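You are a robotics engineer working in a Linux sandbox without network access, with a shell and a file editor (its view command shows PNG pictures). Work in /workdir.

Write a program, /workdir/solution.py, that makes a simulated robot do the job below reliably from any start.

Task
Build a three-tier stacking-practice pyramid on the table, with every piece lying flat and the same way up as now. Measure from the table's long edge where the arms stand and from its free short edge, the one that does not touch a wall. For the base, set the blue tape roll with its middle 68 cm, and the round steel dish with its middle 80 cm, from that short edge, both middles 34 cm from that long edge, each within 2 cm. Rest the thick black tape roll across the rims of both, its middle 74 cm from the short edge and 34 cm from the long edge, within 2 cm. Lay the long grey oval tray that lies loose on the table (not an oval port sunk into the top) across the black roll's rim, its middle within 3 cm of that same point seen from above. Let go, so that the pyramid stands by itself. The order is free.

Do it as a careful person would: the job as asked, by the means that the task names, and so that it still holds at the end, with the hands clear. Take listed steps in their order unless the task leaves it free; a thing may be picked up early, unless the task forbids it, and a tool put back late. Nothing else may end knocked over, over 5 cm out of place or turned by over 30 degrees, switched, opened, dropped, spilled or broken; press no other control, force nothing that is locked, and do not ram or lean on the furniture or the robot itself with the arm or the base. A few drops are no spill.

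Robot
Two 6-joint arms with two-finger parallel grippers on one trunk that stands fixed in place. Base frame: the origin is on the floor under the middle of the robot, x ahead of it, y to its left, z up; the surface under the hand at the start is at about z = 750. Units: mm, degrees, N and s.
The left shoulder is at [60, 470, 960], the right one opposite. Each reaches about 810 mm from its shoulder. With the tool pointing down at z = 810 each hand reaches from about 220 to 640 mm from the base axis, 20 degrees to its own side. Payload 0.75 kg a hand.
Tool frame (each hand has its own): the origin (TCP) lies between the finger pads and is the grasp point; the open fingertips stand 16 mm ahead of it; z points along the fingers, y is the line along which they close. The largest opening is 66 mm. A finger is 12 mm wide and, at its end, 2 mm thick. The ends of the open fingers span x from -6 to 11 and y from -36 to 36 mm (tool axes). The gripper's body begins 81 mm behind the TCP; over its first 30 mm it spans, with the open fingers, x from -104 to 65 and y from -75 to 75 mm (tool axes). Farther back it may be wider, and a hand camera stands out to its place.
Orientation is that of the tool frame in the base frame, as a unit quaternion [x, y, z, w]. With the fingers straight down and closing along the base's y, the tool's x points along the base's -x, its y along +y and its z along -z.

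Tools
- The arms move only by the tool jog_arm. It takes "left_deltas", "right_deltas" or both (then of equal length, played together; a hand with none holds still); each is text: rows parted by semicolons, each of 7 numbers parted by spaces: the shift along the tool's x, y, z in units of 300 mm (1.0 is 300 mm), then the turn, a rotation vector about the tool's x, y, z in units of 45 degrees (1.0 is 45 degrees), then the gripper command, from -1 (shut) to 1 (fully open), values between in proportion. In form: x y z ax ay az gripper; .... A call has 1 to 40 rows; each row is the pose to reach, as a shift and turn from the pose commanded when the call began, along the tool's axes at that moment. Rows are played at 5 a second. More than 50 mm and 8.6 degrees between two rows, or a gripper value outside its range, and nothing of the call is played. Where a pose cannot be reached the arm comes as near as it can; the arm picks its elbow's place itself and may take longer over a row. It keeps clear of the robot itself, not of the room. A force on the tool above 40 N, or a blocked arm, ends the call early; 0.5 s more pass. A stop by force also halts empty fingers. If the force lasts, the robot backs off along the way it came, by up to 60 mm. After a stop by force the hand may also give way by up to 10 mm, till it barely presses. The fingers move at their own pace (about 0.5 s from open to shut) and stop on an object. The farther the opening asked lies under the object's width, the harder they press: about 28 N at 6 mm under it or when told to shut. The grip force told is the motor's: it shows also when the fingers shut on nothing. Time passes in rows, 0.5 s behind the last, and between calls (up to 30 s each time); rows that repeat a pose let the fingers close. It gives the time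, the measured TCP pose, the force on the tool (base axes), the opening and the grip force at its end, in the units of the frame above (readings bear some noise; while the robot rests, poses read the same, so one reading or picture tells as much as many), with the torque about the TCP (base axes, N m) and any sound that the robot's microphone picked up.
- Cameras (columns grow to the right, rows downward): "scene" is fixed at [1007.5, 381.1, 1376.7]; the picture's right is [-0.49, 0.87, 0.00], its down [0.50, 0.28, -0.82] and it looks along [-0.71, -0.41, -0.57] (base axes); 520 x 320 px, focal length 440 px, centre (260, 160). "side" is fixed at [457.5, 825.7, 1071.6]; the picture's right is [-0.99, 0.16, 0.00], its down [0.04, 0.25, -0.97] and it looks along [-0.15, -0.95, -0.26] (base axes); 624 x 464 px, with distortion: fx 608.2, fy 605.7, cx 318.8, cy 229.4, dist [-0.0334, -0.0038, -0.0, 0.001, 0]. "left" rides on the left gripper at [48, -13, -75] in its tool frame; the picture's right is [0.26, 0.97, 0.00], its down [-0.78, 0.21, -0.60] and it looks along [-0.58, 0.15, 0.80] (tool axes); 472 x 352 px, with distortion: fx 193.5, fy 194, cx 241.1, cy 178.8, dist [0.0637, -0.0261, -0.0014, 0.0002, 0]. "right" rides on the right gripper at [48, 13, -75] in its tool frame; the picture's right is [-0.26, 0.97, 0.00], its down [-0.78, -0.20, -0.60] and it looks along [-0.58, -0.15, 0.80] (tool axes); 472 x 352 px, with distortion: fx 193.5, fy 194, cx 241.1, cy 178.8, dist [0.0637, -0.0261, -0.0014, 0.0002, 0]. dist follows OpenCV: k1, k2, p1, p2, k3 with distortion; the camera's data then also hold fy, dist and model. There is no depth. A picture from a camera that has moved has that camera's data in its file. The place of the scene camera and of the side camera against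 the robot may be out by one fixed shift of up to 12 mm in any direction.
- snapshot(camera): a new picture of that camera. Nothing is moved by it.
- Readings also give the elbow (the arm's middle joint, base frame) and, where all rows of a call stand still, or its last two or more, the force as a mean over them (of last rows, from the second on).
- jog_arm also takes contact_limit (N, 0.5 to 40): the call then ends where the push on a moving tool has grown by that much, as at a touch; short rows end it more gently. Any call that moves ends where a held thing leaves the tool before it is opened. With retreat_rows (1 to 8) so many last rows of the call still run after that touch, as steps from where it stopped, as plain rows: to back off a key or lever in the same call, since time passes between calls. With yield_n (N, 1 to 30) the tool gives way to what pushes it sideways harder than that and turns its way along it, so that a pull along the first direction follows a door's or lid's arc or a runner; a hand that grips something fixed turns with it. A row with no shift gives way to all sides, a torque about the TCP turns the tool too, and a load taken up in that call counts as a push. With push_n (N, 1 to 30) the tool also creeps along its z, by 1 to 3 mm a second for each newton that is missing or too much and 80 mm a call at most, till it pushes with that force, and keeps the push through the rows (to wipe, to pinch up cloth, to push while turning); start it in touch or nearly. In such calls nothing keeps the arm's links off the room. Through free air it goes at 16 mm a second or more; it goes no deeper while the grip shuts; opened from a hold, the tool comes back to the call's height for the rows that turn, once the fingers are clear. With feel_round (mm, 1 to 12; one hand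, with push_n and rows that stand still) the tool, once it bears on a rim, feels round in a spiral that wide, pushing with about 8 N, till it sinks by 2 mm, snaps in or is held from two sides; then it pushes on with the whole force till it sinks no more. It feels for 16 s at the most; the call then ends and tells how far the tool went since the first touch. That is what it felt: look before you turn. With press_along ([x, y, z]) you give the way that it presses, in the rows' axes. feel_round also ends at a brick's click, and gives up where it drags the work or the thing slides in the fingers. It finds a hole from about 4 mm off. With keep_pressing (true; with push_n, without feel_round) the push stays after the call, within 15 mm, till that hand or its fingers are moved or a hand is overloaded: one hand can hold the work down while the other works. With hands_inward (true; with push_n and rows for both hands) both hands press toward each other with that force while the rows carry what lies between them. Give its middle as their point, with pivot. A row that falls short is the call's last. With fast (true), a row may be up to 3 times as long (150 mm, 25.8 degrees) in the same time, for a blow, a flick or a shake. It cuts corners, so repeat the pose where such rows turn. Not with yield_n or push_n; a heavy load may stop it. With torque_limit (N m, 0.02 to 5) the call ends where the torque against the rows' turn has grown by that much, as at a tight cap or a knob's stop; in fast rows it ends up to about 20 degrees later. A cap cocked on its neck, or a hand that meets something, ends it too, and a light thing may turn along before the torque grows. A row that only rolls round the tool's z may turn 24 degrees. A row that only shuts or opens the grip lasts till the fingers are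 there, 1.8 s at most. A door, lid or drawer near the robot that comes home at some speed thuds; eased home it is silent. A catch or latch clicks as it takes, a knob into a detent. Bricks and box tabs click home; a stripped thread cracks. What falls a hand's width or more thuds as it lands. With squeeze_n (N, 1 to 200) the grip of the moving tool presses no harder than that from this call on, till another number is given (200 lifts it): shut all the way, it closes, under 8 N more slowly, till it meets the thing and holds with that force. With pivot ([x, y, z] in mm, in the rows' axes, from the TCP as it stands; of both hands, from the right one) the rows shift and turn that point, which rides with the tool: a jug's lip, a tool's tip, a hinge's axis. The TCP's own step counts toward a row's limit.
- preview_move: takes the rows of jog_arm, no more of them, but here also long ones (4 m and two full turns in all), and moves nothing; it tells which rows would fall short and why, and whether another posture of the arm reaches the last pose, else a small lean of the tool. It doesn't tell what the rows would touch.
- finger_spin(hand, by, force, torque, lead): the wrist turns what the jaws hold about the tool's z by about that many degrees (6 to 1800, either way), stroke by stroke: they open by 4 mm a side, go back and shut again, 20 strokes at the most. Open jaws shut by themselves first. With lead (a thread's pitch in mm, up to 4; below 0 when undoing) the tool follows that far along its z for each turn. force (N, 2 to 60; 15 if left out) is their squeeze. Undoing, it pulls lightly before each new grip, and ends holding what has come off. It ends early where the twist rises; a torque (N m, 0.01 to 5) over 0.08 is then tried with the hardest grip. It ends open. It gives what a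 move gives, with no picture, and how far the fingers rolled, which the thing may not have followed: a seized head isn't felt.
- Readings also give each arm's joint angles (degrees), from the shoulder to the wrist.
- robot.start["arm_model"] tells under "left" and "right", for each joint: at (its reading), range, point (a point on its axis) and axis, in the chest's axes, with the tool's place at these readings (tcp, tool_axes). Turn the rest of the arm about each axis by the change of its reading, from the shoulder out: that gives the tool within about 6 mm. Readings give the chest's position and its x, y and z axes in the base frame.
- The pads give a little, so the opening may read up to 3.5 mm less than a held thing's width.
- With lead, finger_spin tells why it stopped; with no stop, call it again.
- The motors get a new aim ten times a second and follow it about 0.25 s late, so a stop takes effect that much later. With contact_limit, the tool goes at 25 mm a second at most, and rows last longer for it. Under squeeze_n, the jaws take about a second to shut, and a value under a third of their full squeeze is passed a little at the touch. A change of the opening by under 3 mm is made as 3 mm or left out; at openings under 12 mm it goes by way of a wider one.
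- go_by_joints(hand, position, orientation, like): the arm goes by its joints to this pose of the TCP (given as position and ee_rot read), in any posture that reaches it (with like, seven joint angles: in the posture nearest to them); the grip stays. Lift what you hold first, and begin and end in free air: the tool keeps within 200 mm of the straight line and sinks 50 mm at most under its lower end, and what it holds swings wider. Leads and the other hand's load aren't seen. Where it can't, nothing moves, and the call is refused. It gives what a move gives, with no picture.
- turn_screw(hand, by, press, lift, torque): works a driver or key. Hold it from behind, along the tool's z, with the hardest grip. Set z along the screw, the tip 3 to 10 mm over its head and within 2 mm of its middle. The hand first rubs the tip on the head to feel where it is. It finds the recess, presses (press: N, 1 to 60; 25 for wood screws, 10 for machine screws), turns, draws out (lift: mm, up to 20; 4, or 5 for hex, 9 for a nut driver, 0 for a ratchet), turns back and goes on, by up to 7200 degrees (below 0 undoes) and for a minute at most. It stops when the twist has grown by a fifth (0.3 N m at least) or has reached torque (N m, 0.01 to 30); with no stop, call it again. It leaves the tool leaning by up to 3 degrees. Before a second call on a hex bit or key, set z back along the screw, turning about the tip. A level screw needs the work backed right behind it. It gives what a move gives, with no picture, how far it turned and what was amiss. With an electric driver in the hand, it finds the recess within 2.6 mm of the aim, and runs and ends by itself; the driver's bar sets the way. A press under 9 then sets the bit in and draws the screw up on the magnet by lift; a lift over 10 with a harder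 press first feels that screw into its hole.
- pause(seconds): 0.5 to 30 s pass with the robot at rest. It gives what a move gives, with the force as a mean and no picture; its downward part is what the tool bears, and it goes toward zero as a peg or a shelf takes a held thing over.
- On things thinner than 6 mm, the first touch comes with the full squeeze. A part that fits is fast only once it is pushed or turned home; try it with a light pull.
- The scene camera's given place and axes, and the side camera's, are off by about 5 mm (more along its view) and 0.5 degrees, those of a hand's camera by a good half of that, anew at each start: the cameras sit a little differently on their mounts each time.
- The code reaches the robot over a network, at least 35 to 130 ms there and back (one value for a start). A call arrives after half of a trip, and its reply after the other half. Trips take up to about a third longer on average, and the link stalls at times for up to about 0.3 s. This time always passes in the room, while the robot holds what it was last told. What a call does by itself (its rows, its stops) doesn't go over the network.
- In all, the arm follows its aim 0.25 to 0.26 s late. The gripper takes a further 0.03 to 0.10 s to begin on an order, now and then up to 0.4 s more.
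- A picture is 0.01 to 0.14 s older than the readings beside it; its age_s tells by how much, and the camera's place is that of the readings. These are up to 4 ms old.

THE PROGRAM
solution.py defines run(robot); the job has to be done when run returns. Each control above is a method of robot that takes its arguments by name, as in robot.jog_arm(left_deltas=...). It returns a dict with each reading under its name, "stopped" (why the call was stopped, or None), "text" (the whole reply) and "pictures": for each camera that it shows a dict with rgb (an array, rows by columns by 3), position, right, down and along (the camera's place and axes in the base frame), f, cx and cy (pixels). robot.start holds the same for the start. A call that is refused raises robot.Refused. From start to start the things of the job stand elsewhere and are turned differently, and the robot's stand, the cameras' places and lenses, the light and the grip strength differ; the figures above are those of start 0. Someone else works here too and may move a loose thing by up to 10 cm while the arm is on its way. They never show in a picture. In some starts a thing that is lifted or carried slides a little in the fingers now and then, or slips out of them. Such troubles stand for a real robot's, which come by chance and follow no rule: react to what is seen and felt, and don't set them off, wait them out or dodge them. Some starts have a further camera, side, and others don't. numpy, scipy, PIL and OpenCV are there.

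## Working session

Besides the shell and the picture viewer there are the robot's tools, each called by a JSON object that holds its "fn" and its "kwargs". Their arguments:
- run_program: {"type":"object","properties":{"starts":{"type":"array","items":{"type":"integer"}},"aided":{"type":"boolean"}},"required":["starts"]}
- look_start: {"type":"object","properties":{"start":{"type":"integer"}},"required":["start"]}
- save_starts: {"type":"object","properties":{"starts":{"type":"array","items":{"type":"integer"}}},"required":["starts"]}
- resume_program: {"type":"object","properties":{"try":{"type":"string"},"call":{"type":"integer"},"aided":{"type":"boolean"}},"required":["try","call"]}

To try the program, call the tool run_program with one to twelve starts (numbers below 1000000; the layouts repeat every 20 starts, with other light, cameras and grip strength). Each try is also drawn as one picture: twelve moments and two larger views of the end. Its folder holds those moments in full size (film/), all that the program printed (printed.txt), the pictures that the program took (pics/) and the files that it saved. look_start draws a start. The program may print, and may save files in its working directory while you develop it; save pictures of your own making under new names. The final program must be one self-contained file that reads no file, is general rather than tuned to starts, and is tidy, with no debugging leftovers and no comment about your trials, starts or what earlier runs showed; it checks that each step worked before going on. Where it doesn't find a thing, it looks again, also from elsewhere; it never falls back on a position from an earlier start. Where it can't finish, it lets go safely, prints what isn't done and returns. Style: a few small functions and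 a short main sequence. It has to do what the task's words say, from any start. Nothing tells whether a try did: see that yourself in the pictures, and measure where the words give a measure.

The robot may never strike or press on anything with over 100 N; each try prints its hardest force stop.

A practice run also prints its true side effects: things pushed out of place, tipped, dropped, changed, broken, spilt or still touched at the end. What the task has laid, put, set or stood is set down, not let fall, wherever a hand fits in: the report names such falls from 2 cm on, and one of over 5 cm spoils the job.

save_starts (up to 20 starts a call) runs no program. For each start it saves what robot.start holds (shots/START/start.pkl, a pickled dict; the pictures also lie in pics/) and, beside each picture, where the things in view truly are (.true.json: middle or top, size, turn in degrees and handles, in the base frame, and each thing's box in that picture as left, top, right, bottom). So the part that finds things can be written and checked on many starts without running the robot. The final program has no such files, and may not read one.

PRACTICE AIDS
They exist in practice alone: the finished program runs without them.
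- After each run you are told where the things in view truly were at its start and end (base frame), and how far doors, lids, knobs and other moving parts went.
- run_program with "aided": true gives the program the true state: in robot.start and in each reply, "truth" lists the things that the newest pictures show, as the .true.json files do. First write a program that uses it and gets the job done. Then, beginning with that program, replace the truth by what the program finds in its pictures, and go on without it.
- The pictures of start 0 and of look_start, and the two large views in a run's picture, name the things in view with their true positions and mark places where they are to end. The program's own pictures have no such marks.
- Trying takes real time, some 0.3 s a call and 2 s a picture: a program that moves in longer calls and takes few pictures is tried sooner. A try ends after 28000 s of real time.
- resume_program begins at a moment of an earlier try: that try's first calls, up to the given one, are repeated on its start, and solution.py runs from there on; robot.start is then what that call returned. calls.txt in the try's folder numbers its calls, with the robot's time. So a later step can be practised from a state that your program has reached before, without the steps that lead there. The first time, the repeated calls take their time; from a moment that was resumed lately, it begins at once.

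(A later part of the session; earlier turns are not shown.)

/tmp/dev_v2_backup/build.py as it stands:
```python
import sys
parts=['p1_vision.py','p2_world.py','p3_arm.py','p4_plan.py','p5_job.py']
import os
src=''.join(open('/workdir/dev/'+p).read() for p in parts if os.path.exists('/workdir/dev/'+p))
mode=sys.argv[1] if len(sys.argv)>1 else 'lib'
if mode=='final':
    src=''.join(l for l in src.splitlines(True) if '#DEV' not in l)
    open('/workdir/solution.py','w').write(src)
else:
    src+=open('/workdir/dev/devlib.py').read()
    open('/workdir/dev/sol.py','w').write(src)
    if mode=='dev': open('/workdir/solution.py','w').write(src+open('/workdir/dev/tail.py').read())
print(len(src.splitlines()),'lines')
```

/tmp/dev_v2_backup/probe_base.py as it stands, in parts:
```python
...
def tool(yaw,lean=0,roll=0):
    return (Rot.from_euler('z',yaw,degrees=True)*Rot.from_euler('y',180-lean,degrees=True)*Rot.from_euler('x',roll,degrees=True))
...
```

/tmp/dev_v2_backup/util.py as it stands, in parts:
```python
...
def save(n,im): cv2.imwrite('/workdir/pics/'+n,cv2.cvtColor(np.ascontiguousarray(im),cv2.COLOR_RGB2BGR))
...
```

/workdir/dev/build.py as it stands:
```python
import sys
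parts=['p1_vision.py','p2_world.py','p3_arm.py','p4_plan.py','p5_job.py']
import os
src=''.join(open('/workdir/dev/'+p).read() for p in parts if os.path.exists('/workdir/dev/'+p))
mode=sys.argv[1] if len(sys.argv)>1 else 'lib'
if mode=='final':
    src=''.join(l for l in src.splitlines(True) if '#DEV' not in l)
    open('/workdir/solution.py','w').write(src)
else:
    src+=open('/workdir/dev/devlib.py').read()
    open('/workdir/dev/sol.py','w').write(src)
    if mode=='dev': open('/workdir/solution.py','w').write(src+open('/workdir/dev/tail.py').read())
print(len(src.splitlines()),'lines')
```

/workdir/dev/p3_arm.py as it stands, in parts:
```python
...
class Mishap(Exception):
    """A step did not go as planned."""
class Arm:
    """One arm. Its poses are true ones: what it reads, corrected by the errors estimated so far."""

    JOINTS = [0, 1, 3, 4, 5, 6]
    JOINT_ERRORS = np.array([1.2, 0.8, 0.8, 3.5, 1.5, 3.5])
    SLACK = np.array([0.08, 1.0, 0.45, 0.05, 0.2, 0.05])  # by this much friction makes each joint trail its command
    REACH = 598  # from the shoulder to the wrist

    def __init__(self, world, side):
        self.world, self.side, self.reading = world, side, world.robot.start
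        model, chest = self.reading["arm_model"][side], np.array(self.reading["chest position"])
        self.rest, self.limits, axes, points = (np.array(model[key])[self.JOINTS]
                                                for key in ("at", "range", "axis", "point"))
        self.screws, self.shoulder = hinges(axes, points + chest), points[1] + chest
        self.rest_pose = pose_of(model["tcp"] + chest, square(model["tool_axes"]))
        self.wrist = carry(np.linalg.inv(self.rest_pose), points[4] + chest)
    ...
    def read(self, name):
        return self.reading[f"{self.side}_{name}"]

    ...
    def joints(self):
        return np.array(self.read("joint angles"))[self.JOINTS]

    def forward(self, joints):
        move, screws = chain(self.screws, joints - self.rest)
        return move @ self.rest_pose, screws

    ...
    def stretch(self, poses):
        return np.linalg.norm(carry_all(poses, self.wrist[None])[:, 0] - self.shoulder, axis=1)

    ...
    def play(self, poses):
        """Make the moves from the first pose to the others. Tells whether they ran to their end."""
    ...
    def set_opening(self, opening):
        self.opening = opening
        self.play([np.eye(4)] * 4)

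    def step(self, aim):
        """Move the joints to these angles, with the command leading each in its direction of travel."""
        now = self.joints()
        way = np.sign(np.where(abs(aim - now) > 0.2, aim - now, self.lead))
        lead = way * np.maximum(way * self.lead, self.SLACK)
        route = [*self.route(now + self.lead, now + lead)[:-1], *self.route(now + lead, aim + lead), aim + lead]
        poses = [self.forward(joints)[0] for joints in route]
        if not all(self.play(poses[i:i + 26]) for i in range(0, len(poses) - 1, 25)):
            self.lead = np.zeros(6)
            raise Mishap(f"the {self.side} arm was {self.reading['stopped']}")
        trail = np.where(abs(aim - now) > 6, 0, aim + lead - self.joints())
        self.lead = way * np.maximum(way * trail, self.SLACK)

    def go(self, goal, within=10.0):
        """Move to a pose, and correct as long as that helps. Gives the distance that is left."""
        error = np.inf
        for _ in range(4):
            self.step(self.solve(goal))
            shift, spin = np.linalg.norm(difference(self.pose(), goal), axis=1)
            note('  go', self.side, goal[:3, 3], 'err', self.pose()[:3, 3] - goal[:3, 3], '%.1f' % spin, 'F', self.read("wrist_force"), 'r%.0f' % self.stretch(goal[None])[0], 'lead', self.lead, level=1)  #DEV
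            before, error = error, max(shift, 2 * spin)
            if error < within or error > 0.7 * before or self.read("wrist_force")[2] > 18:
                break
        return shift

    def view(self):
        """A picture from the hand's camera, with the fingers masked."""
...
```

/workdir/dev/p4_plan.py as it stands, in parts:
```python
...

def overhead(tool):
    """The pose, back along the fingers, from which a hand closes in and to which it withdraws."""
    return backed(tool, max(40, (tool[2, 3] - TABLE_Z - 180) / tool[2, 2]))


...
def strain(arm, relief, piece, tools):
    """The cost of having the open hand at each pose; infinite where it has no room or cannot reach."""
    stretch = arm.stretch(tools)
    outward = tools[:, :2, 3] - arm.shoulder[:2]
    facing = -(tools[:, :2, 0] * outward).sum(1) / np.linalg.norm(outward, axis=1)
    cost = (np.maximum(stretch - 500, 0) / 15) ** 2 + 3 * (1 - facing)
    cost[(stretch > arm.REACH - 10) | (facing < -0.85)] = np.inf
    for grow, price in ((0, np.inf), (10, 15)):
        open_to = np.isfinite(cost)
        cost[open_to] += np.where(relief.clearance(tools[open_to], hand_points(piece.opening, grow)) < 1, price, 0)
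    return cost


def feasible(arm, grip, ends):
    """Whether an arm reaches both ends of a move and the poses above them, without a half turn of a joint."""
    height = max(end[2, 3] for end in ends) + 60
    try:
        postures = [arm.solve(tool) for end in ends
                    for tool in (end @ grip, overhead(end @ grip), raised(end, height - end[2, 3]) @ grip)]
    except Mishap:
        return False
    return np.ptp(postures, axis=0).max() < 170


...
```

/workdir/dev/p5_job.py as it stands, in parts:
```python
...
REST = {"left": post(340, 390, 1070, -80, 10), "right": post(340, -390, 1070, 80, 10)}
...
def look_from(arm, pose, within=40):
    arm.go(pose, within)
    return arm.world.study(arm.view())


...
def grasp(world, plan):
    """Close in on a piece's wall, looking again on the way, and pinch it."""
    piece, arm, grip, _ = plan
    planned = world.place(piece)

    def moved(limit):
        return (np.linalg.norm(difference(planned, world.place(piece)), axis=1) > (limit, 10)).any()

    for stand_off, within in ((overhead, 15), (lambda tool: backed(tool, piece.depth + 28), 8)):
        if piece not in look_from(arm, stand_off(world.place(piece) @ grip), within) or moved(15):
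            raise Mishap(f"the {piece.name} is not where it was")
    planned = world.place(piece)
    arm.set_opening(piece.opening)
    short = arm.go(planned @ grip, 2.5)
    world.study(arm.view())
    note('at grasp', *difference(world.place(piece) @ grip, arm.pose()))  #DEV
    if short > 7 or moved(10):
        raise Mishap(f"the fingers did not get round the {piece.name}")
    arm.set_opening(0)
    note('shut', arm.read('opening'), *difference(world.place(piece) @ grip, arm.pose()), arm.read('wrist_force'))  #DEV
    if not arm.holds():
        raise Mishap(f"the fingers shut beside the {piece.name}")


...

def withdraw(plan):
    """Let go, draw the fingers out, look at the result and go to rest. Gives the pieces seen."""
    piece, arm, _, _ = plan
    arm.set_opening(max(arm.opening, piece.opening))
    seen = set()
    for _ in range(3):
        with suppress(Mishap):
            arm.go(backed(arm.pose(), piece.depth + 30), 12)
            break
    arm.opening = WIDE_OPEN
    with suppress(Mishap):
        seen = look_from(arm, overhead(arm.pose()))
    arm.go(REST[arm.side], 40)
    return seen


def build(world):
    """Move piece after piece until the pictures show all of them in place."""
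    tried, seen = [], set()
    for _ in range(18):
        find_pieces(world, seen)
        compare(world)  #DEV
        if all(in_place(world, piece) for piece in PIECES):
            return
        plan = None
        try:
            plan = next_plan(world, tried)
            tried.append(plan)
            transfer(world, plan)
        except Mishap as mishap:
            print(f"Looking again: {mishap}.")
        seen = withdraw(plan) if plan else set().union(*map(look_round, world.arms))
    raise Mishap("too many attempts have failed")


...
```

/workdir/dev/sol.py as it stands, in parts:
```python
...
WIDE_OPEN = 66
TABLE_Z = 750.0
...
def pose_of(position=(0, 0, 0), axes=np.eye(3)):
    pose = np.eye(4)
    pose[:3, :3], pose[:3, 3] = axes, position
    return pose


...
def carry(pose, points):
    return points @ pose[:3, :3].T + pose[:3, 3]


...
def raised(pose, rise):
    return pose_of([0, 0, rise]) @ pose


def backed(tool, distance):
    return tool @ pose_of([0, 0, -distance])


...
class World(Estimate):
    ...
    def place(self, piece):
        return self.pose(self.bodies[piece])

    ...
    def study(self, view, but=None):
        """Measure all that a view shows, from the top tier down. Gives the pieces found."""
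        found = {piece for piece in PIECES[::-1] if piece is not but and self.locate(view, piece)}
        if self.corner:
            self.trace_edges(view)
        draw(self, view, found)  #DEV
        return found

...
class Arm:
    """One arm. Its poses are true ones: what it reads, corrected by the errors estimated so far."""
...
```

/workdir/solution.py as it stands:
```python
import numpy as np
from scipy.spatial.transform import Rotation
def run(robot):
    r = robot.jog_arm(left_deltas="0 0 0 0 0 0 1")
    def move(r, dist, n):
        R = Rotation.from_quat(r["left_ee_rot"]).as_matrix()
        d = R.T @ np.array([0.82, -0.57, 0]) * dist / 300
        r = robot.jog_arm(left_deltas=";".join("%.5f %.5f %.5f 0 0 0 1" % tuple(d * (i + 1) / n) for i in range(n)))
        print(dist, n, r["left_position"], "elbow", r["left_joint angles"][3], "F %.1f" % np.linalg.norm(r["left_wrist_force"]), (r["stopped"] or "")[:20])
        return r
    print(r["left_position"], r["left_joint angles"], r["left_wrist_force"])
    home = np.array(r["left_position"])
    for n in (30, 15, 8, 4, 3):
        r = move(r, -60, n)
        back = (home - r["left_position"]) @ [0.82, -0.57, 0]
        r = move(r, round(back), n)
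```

```bash
cd /workdir/dev && python t_plan.py 2>&1 | head -20 | cut -c1-200 > /tmp/plan_before.txt; python - <<'E'
def sub(path, old, new):
    s=open(path).read(); assert s.count(old)==1,(path,old,s.count(old)); open(path,'w').write(s.replace(old,new))

sub('p3_arm.py','''    REACH = 598  # from the shoulder to the wrist
''','''    EASY_REACH, REACH = 555, 592  # from the shoulder to the wrist
''')
s=open('p3_arm.py').read()
a=s.index('    def step(self, aim):'); b=s.index('    def go(self, goal')
print(s[a:b])
new='''    def stopped_by_friction(self):
        """In a stretched arm, the joints' friction reads as a large force along the arm."""
        line = carry(self.pose(), self.wrist) - self.shoulder
        return "force" in self.reading["stopped"] and abs(line @ self.read("wrist_force")) > 28 * np.linalg.norm(line)

    def step(self, aim):
        """Move the joints to these angles, with the command leading each in its direction of travel."""
        for _ in range(4):
            now = self.joints()
            way = np.sign(np.where(abs(aim - now) > 0.2, aim - now, self.lead))
            lead = way * np.maximum(way * self.lead, self.SLACK)
            route = [*self.route(now + self.lead, now + lead)[:-1], *self.route(now + lead, aim + lead), aim + lead]
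            poses = [self.forward(joints)[0] for joints in route]
            if all(self.play(poses[i:i + 26]) for i in range(0, len(poses) - 1, 25)):
                trail = np.where(abs(aim - now) > 6, 0, aim + lead - self.joints())
                self.lead = way * np.maximum(way * trail, self.SLACK)
                return
            self.lead = np.zeros(6)
            if not self.stopped_by_friction():
                break
        raise Mishap(f"the {self.side} arm was {self.reading['stopped']}")

'''
open('p3_arm.py','w').write(s[:a]+new+s[b:])

sub('p4_plan.py','''def overhead(tool):
    """The pose, back along the fingers, from which a hand closes in and to which it withdraws."""
    return backed(tool, max(40, (tool[2, 3] - TABLE_Z - 180) / tool[2, 2]))
''','''def overhead(arm, tool):
    """The pose, back along the fingers and in easy reach, from which a hand closes in and to which it withdraws."""
    pose = backed(tool, max(40, (tool[2, 3] - TABLE_Z - 180) / tool[2, 2]))
    line = carry(pose, arm.wrist) - arm.shoulder
    return pose_of(line * [1, 1, 0] * min(arm.EASY_REACH / np.linalg.norm(line) - 1, 0)) @ pose
''')
sub('p4_plan.py','''    stretch = arm.stretch(tools)
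''','''    stretch = arm.stretch(raised(tools, 45))
''')
sub('p4_plan.py','''    cost = (np.maximum(stretch - 500, 0) / 15) ** 2 + 3 * (1 - facing)
    cost[(stretch > arm.REACH - 10) | (facing < -0.85)] = np.inf
''','''    cost = np.maximum(stretch - 500, 0) ** 2 / 250 + np.maximum(stretch - arm.EASY_REACH, 0) ** 2 / 15
    cost = np.where((stretch > arm.REACH) | (facing < -0.85), np.inf, cost + 3 * (1 - facing))
''')
sub('p4_plan.py','overhead(end @ grip)','overhead(arm, end @ grip)')
sub('p5_job.py','''    for stand_off, within in ((overhead, 15), (lambda tool: backed(tool, piece.depth + 28), 8)):
        if piece not in look_from(arm, stand_off(world.place(piece) @ grip), within) or moved(15):
            raise Mishap(f"the {piece.name} is not where it was")
''','''    def look(stand_off, within):
        if piece not in look_from(arm, stand_off, within) or moved(15):
            raise Mishap(f"the {piece.name} is not where it was")

    look(overhead(arm, planned @ grip), 15)
    look(backed(world.place(piece) @ grip, piece.depth + 28), 8)
''')
s=open('p5_job.py').read()
a=s.index('def withdraw(plan):'); b=s.index('def build(world):')
new='''def retreat(arm, pose, within):
    """A move away from things, which is taken up again after a stop."""
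    for _ in range(3):
        with suppress(Mishap):
            arm.go(pose, within)
            return


def withdraw(world, plan):
    """Let go, draw the fingers out, look at the result and go to rest. Gives the pieces seen."""
    piece, arm, _, _ = plan
    arm.set_opening(max(arm.opening, piece.opening))
    retreat(arm, backed(arm.pose(), piece.depth + 30), 12)
    arm.opening = WIDE_OPEN
    retreat(arm, overhead(arm, arm.pose()), 40)
    seen = world.study(arm.view())
    retreat(arm, REST[arm.side], 40)
    return seen


'''
open('p5_job.py','w').write(s[:a]+new+s[b:])
sub('p5_job.py','withdraw(plan) if plan','withdraw(world, plan) if plan')
E
grep -n "REACH\|overhead" p*.py; python build.py lib; python t_plan.py 2>&1 | head -20 | cut -c1-200 > /tmp/plan_after.txt; cat /tmp/plan_before.txt; echo; cat /tmp/plan_after.txt
```

```text
    def step(self, aim):
        """Move the joints to these angles, with the command leading each in its direction of travel."""
        now = self.joints()
        way = np.sign(np.where(abs(aim - now) > 0.2, aim - now, self.lead))
        lead = way * np.maximum(way * self.lead, self.SLACK)
        route = [*self.route(now + self.lead, now + lead)[:-1], *self.route(now + lead, aim + lead), aim + lead]
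        poses = [self.forward(joints)[0] for joints in route]
        if not all(self.play(poses[i:i + 26]) for i in range(0, len(poses) - 1, 25)):
            self.lead = np.zeros(6)
            raise Mishap(f"the {self.side} arm was {self.reading['stopped']}")
        trail = np.where(abs(aim - now) > 6, 0, aim + lead - self.joints())
        self.lead = way * np.maximum(way * trail, self.SLACK)


p3_arm.py:15:    EASY_REACH, REACH = 555, 592  # from the shoulder to the wrist
p4_plan.py:31:def overhead(arm, tool):
p4_plan.py:35:    return pose_of(line * [1, 1, 0] * min(arm.EASY_REACH / np.linalg.norm(line) - 1, 0)) @ pose
p4_plan.py:56:    cost = np.maximum(stretch - 500, 0) ** 2 / 250 + np.maximum(stretch - arm.EASY_REACH, 0) ** 2 / 15
p4_plan.py:57:    cost = np.where((stretch > arm.REACH) | (facing < -0.85), np.inf, cost + 3 * (1 - facing))
p4_plan.py:69:                    for tool in (end @ grip, overhead(arm, end @ grip), raised(end, height - end[2, 3]) @ grip)]
p5_job.py:71:    look(overhead(arm, planned @ grip), 15)
p5_job.py:192:    retreat(arm, overhead(arm, arm.pose()), 40)
1133 lines
0 steps 4 time 0.5 blue  left c12 t0 | steel right c4 t14 | black left c36 t20 | oval  right c67 t30
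1 steps 4 time 0.6 blue  left c0 t0 | steel right c4 t14 | black left c7 t0 | oval  right c55 t30
2 steps 4 time 0.4 blue  left c16 t0 | steel right c30 t14 | black left c38 t20 | oval  left c60 t30
3 steps 4 time 0.5 blue  left c12 t0 | steel right c4 t14 | black left c36 t20 | oval  left c51 t11
4 steps 4 time 0.5 blue  left c12 t0 | steel right c4 t14 | black left c37 t20 | oval  right c52 t30
5 steps 4 time 0.5 blue  left c4 t0 | steel right c13 t14 | black left c17 t0 | oval  right c71 t30
6 steps 4 time 0.5 blue  left c12 t0 | steel right c8 t14 | black left c37 t20 | oval  left c59 t11
7 steps 6 time 1.2 blue  left c24 t0 | steel right c2 t14 | steel left c47 t14 | black left c43 t20 | oval  right c14 t4 | oval  left c48 t30
8 steps 4 time 0.5 blue  left c13 t0 | steel right c4 t14 | black left c36 t20 | oval  right c51 t30
9 steps 4 time 0.4 blue  left c15 t0 | steel right c30 t14 | black left c37 t20 | oval  right c92 t40
10 steps 4 time 0.4 blue  left c16 t0 | steel right c31 t14 | black left c38 t20 | oval  left c52 t30
11 steps 4 time 0.4 blue  left c51 t30 | steel right c5 t14 | black right c44 t20 | oval  right c52 t30
12 steps 4 time 0.5 blue  left c12 t0 | steel right c4 t14 | black left c36 t0 | oval  right c52 t30
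13 steps 4 time 0.5 blue  left c12 t0 | steel right c4 t14 | black left c36 t0 | oval  right c51 t30
14 steps 4 time 0.6 blue  left c0 t0 | steel right c15 t14 | black left c1 t0 | oval  left c54 t30
15 steps 4 time 0.5 blue  left c3 t0 | steel right c2 t14 | black left c18 t0 | oval  right c35 t4
16 steps 4 time 0.5 blue  left c12 t0 | steel right c4 t14 | black left c37 t20 | oval  right c66 t30
17 steps 4 time 0.4 blue  left c50 t30 | steel right c5 t14 | black right c44 t20 | oval  right c52 t30
18 steps 4 time 0.6 blue  left c0 t0 | steel right c15 t14 | black left c1 t0 | oval  right c76 t40
19 steps 4 time 0.5 blue  left c12 t0 | steel right c4 t14 | black left c37 t20 | oval  right c51 t30

0 steps 4 time 0.5 blue  left c12 t0 | steel right c4 t14 | black left c37 t20 | oval  right c68 t30
1 steps 4 time 0.6 blue  left c0 t0 | steel right c4 t14 | black left c8 t0 | oval  right c57 t30
2 steps 4 time 0.4 blue  left c16 t0 | steel right c62 t14 | black left c40 t20 | oval  left c61 t30
3 steps 4 time 0.5 blue  left c12 t0 | steel right c5 t14 | black left c37 t20 | oval  left c66 t20
4 steps 4 time 0.5 blue  left c13 t0 | steel right c4 t14 | black left c38 t20 | oval  right c53 t30
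5 steps 4 time 0.5 blue  left c5 t0 | steel right c13 t14 | black left c19 t0 | oval  right c73 t40
6 steps 4 time 0.5 blue  left c12 t0 | steel right c8 t14 | black left c38 t20 | oval  left c129 t11
7 steps 6 time 2.0 blue  left c26 t10 | steel right c2 t14 | steel left c76 t24 | black left c46 t30 | oval  right c14 t4 | oval  left c50 t30
8 steps 4 time 0.5 blue  left c13 t0 | steel right c4 t14 | black left c37 t20 | oval  right c53 t30
9 steps 4 time 0.4 blue  left c15 t0 | steel right c62 t14 | black left c38 t20 | oval  right c128 t40
10 steps 4 time 0.4 blue  left c16 t0 | steel right c62 t14 | black left c39 t20 | oval  left c54 t30
11 steps 4 time 0.4 blue  left c50 t30 | steel right c5 t14 | black right c47 t30 | oval  right c54 t30
12 steps 4 time 0.5 blue  left c13 t0 | steel right c4 t14 | black left c38 t20 | oval  right c53 t30
13 steps 4 time 0.5 blue  left c12 t0 | steel right c4 t14 | black left c38 t20 | oval  right c52 t30
14 steps 4 time 0.5 blue  left c0 t0 | steel right c15 t14 | black left c1 t0 | oval  left c53 t30
15 steps 4 time 0.5 blue  left c4 t0 | steel right c2 t14 | black left c20 t0 | oval  right c39 t20
16 steps 4 time 0.4 blue  left c12 t0 | steel right c5 t14 | black left c38 t20 | oval  right c68 t30
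17 steps 4 time 0.4 blue  left c50 t30 | steel right c5 t14 | black right c47 t30 | oval  right c54 t30
18 steps 4 time 0.6 blue  left c0 t0 | steel right c15 t14 | black left c2 t0 | oval  right c81 t40
19 steps 4 time 0.5 blue  left c13 t0 | steel right c4 t14 | black left c38 t20 | oval  right c53 t30
```

```bash
cd /workdir && python dev/build.py dev && sed -i 's/EASY_REACH, REACH = 555, 592/EASY_REACH, REACH = 610, 594/' solution.py && grep -n "EASY_REACH, REACH" solution.py
```

```text
1133 lines
588:    EASY_REACH, REACH = 610, 594  # from the shoulder to the wrist
```

{"fn": "run_program", "kwargs": {"starts": [6010,12,316], "aided": true}}

```text
start 6010: the program ran to its end; ended at 202 s after 140 calls; force stops 0; side effects: none; picture: runs/029_start6010/film.png
truly, at the start (base frame, mm): masking tape middle [396.0, 130.0, 762.0], turned 90.0 degrees; left table side top [600.0, 60.0, 750.0], turned -90.0 degrees; steel parts dish middle [367.0, -150.0, 762.0], turned -90.0 degrees; duct tape middle [257.0, 146.0, 774.0], turned 102.0 degrees; left cable port cover middle [241.0, -111.0, 761.0], turned -90.0 degrees; screw practice block middle [457.0, 400.0, 767.0], turned -90.0 degrees; big cross-head screw middle [457.0, 450.0, 788.0], turned to 1080.0 degrees (shut 0.0, open 1080.0)
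truly, at the end (base frame, mm): masking tape middle [541.0, 123.0, 762.0], turned 120.0 degrees; left table side top [600.0, 60.0, 750.0], turned -90.0 degrees; steel parts dish middle [540.0, 0.0, 762.0], turned -71.0 degrees; duct tape middle [544.0, 63.0, 799.0], turned 104.0 degrees; left cable port cover middle [545.0, 66.0, 834.0], turned -30.0 degrees; screw practice block middle [457.0, 400.0, 767.0], turned -90.0 degrees; right wing nut middle [400.0, 620.0, 771.0], turned -90.0 degrees; steel stud plate middle [400.0, 650.0, 762.0], turned -90.0 degrees; left wing nut middle [400.0, 680.0, 771.0], turned -90.0 degrees
truly, parts that move: big cross-head screw turns from 0 (shut) to 1080 (open) degrees: 1080 at the start, 1080 to 1080 on the way, 1080 at the end; battery tester slider slides from 0 (shut) to 16 (open) mm: -0 at the start, -0 to -0 on the way, -0 at the end; small cross-head screw turns from 0 (shut) to 1080 (open) degrees: 1080 at the start, 1080 to 1080 on the way, 1080 at the end
The pyramid stands.
calls 140 cpu 9

start 12: the program ran to its end; ended at 224 s after 158 calls; force stops 2, the hardest at 40 N; side effects: none; picture: runs/029_start12/film.png
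truly, at the start (base frame, mm): masking tape middle [341.0, 179.0, 762.0], turned 102.0 degrees; left table side top [550.0, 10.0, 750.0], turned -90.0 degrees; steel parts dish middle [376.0, -200.0, 762.0], turned -90.0 degrees; duct tape middle [274.0, -11.0, 774.0], turned -24.0 degrees; left cable port cover middle [254.0, -203.0, 761.0], turned -90.0 degrees; screw practice block middle [466.0, 350.0, 767.0], turned -90.0 degrees; big cross-head screw middle [466.0, 400.0, 788.0], turned to 1080.0 degrees (shut 0.0, open 1080.0)
truly, at the end (base frame, mm): masking tape middle [491.0, 69.0, 762.0], turned 60.0 degrees; left table side top [550.0, 10.0, 750.0], turned -90.0 degrees; steel parts dish middle [489.0, -49.0, 762.0], turned -40.0 degrees; duct tape middle [485.0, 11.0, 799.0], turned -30.0 degrees; left cable port cover middle [487.0, 12.0, 834.0], turned -149.0 degrees; big cross-head screw middle [466.0, 400.0, 788.0], turned to 1080.0 degrees (shut 0.0, open 1080.0); screw practice block middle [466.0, 350.0, 767.0], turned -90.0 degrees; steel stud plate middle [350.0, 600.0, 762.0], turned -90.0 degrees; battery tester slider middle [525.0, 652.0, 778.0], slid to -0.0 (shut 0.0, open 16.0); battery tester middle [550.0, 620.0, 765.0], turned -90.0 degrees
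truly, parts that move: big cross-head screw turns from 0 (shut) to 1080 (open) degrees: 1080 at the start, 1080 to 1080 on the way, 1080 at the end; battery tester slider slides from 0 (shut) to 16 (open) mm: -0 at the start, -0 to -0 on the way, -0 at the end; slotted screw turns from 0 (shut) to 1080 (open) degrees: 1080 at the start, 1080 to 1080 on the way, 1080 at the end
Looking again: the left arm was stopped in row 6 (left hand): the held thing left the tool; the commanded pose is now the measured one.
Looking again: the steel dish is not where it was.
The pyramid stands.
calls 158 cpu 10

start 316: the program ran to its end; ended at 361 s after 219 calls; force stops 0; side effects: none; picture: runs/029_start316/film.png
truly, at the start (base frame, mm): masking tape middle [370.0, 249.0, 762.0], turned -90.0 degrees; left table side top [550.0, 10.0, 750.0], turned -90.0 degrees; steel parts dish middle [449.0, -60.0, 762.0], turned -102.0 degrees; duct tape middle [257.0, 86.0, 774.0], turned -143.0 degrees; left cable port cover middle [222.0, -155.0, 761.0], turned -90.0 degrees; slotted screw middle [520.0, 359.0, 787.0], turned to 1080.0 degrees (shut 0.0, open 1080.0); screw practice block middle [520.0, 409.0, 767.0], turned -90.0 degrees
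truly, at the end (base frame, mm): masking tape middle [494.0, 66.0, 762.0], turned -106.0 degrees; left table side top [550.0, 10.0, 750.0], turned -90.0 degrees; steel parts dish middle [488.0, -53.0, 762.0], turned -102.0 degrees; duct tape middle [489.0, 13.0, 799.0], turned -113.0 degrees; left cable port cover middle [496.0, 9.0, 834.0], turned -168.0 degrees; slotted screw middle [520.0, 359.0, 787.0], turned to 1080.0 degrees (shut 0.0, open 1080.0); big cross-head screw middle [520.0, 459.0, 788.0], turned to 1080.0 degrees (shut 0.0, open 1080.0); screw practice block middle [520.0, 409.0, 767.0], turned -90.0 degrees; steel stud plate middle [350.0, 600.0, 762.0], turned -90.0 degrees; battery tester slider middle [525.0, 652.0, 778.0], slid to -0.0 (shut 0.0, open 16.0); battery tester middle [550.0, 620.0, 765.0], turned -90.0 degrees
truly, parts that move: slotted screw turns from 0 (shut) to 1080 (open) degrees: 1080 at the start, 1080 to 1080 on the way, 1080 at the end; big cross-head screw turns from 0 (shut) to 1080 (open) degrees: 1080 at the start, 1080 to 1080 on the way, 1080 at the end; battery tester slider slides from 0 (shut) to 16 (open) mm: -0 at the start, -0 to -0 on the way, -0 at the end; small cross-head screw turns from 0 (shut) to 1080 (open) degrees: 1080 at the start, 1080 to 1080 on the way, 1080 at the end
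Looking again: the blue tape roll is not where it was.
The pyramid stands.
calls 219 cpu 13
```

```bash
cd /workdir && grep -B3 -A4 "STOPPED.*force" runs/029_start12/notes.txt | cut -c1-200; echo; grep -v "  go\| load \|carried\|at grasp\|shut" runs/029_start316/notes.txt | cut -c1-200
```

```text
[121] load 0.92 56 [ 1.1 -0.3 -0.4] [-0.  -0.7  0.3] tilt 0.3 18.8 d[ 4 -3 -2] truetilt 2 [804.0, 857.0]
[122]   go left [456.2  48.8 808. ] err [ 0.4 -0.6  1.8] 0.2 F [0.7, -0.8, 3.7] r584 lead [-0.1  1.   0.7  0.1 -0.4 -0.1]
[124]   go left [458.6  48.6 868.8] err [ 0.1 -0.8 -3.7] 0.1 F [-2.3, 2.4, -9.6] r594 lead [-0.2 -1.5 -0.5  0.1  0.2 -0.1]
[126] STOPPED stopped in row 4 (left hand): the force on the tool passed its limit at 40 N (the readings are from after the stop); the commanded pose is now the measured one [-25.9, 25.6, -3.2]
[127] STOPPED stopped in row 4 (left hand): the force on the tool passed its limit at 40 N (the readings are from after the stop); the commanded pose is now the measured one [-25.0, 23.5, -4.6]
[128]   go left [ 340.  390. 1070.] err [ 1.6 -1.4 -3.5] 0.8 F [14.7, -3.6, 5.0] r414 lead [-0.1 -1.   0.5  0.1 -0.2  0.1]
[129] state oval  [-232 -215  -73] t0 d[ 4 -2  1] | blue  [ 2 -2  0] t0 d[ 1 -1  1] | steel [ 1 -1  0] t0 d[ 2 -2  0] | black [-3  0  0] t0 d[ 2 -2  0]
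[129] plan oval tray right cost 54 tilt 30 at [ 2.8 26.2] turn -60 r [288.1 540.6] to [489.1  13.5 823. ]
[130]   go right [ 293.4 -292.3  930. ] err [ 0.6 -1.4 -4.5] 1.0 F [0.5, -2.3, 6.6] r294 lead [ 0.1  1.   0.5  0.1 -0.2 -0.1]

[1] new body oval tray [ 229.9 -150.9  750. ] tilt 0.1 flat score 1.00 least 0.65 sur 2
[1] new body black tape roll [268.1  86.5 750. ] tilt 0.2 flat score 0.82 least 0.65 sur 8
[1] new body steel dish [456.8 -62.2 750.1] tilt 0.2 flat score 1.00 least 0.65 sur 3
[1] new body blue tape roll [380.9 243.5 750. ] tilt 0.0 flat score 0.95 least 0.65 sur 4
[25] corner guess [144. 752.]
[44] state oval  [-265 -163  -73] t0 d[3 2 0] | black [-233   75  -26] t1 d[ 1 -1 -1] | steel [-40  -8   0] t0 d[1 2 0] | blue  [-120  177    0] t0 d[ 0 -2  1]
[44] plan blue tape roll left cost 11 tilt 0 at [-28.2  37.8] turn -0 r [334.9 538.3] to [484.5  69.3 750. ]
[56] new body blue tape roll [358.8 157.1 750. ] tilt 0.0 flat score 1.00 least 0.72 sur 3
[70] state oval  [-264 -163  -73] t1 d[4 2 0] | black [-232   75  -26] t1 d[ 1 -1 -1] | steel [-40  -8   1] t0 d[1 2 0] | blue  [-125   88    0] t0 d[1 0 0]
[70] plan blue tape roll left cost 11 tilt 0 at [-47.1   1.7] turn -15 r [393.7 537.9] to [483.8  69.1 750. ]
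[102] state oval  [-263 -164  -73] t0 d[5 1 0] | black [-232   75  -26] t1 d[ 2 -1  0] | steel [-39  -8   0] t1 d[2 2 0] | blue  [ 4 -4  0] t0 d[1 0 1]
[102] plan steel dish right cost 4 tilt 14 at [-47.3 -13.7] turn -0 r [479.2 510. ] to [480.4 -50.6 750. ]
[140] state oval  [-263 -164  -73] t0 d[5 1 0] | black [-232   75  -26] t1 d[ 2 -1  0] | blue  [ 4 -4  0] t1 d[1 0 1] | steel [-1 -1  0] t0 d[1 2 0]
[140] plan black tape roll left cost 34 tilt 0 at [-6.8 47.7] turn 30 r [387.3 577.8] to [480.1   9.8 775. ]
[182] state oval  [-264 -165  -73] t0 d[4 0 0] | blue  [ 4 -5  0] t1 d[ 0 -1  1] | steel [-1 -3  0] t1 d[1 0 0] | black [0 3 0] t1 d[0 0 0]
[182] plan oval tray right cost 63 tilt 11 at [10.2 26.2] turn -75 r [334.3 584.8] to [479.9  10.2 823. ]
[219] state blue  [ 3 -5  0] t1 d[-1 -1  0] | steel [-1 -2  0] t1 d[1 1 0] | black [-2  2 -1] t1 d[-1 -1 -1] | oval  [ 6 -1  0] t1 d[0 0 0]
```

```bash
cd /workdir && python - <<'E'
from PIL import Image
a=Image.open('runs/029_start316/m0.jpg'); b=Image.open('runs/029_start316/m1.jpg'); print(a.size)
im=Image.new('RGB',(1888,704)); im.paste(a.crop((0,1056,1888,1408)),(0,0)); im.paste(b.crop((0,352,1888,704)),(0,352)); im.save('/tmp/x.png')
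E
```

```text
(1888, 1408)
```

View /tmp/x.png

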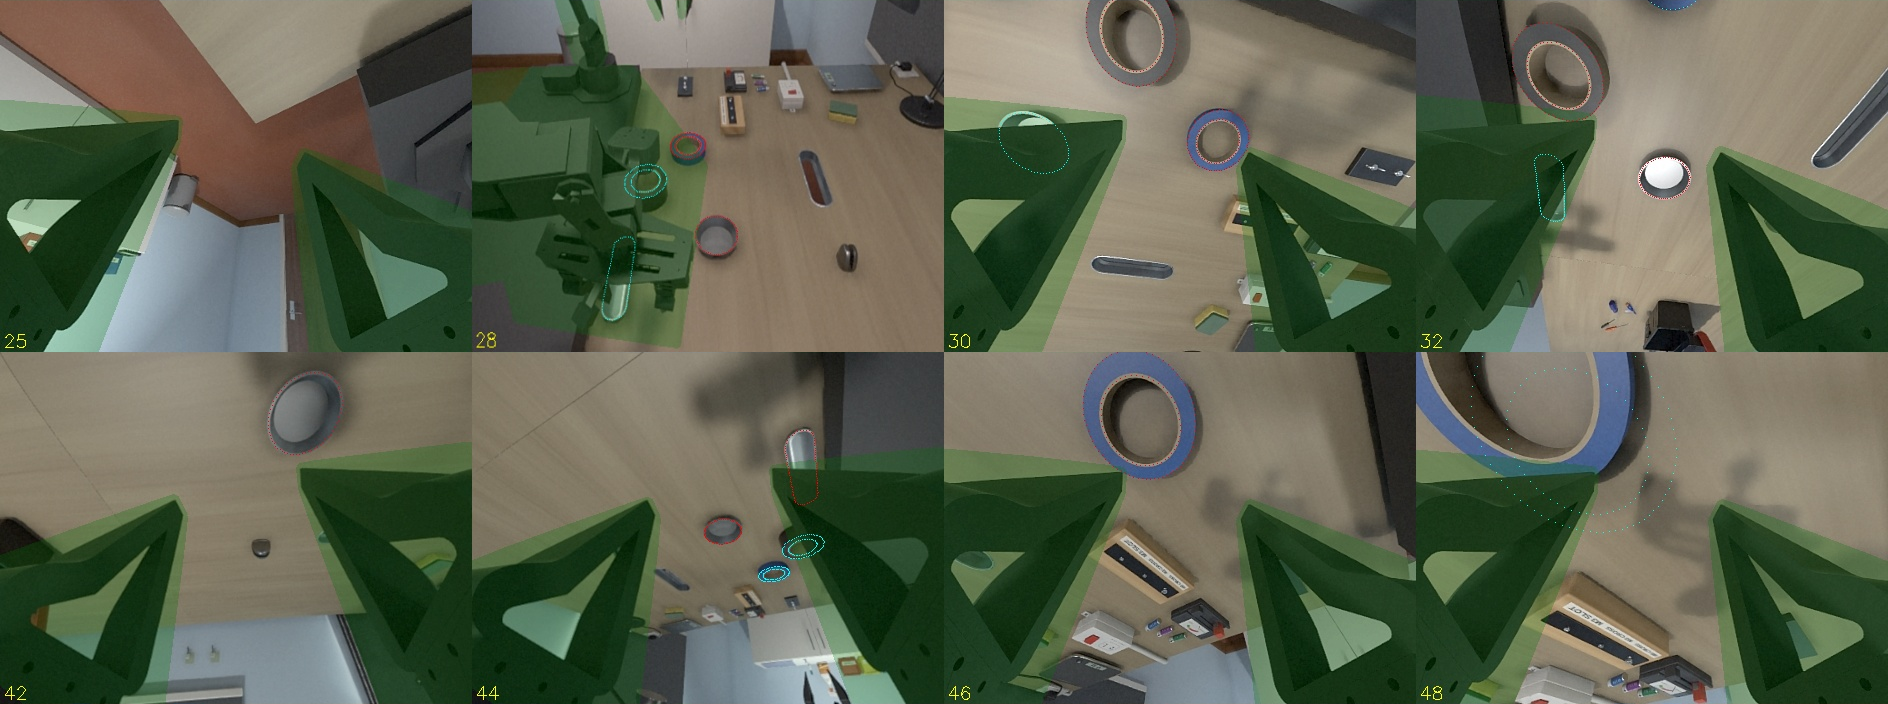

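```bash
cd /workdir && python dev/build.py final && cp solution.py dev/final_v4.py && awk 'length>120' solution.py; grep -n "DEV\|note(\|truth\|open(" solution.py; python -B -c "import solution; print(solution.Arm.EASY_REACH)"; sed -n '/^def grasp/,/^def study_past/p' solution.py
```

```text
1064 lines
555
def grasp(world, plan):
    """Close in on a piece's wall, looking again on the way, and pinch it."""
    piece, arm, grip, _ = plan
    planned = world.place(piece)

    def moved(limit):
        return (np.linalg.norm(difference(planned, world.place(piece)), axis=1) > (limit, 10)).any()

    def look(stand_off, within):
        if piece not in look_from(arm, stand_off, within) or moved(15):
            raise Mishap(f"the {piece.name} is not where it was")

    look(overhead(arm, planned @ grip), 15)
    look(backed(world.place(piece) @ grip, piece.depth + 28), 8)
    planned = world.place(piece)
    arm.set_opening(piece.opening)
    short = arm.go(planned @ grip, 2.5)
    world.study(arm.view())
    if short > 7 or moved(10):
        raise Mishap(f"the fingers did not get round the {piece.name}")
    arm.set_opening(0)
    if not arm.holds():
        raise Mishap(f"the fingers shut beside the {piece.name}")


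def study_past_load(world, view, arm, piece):
```

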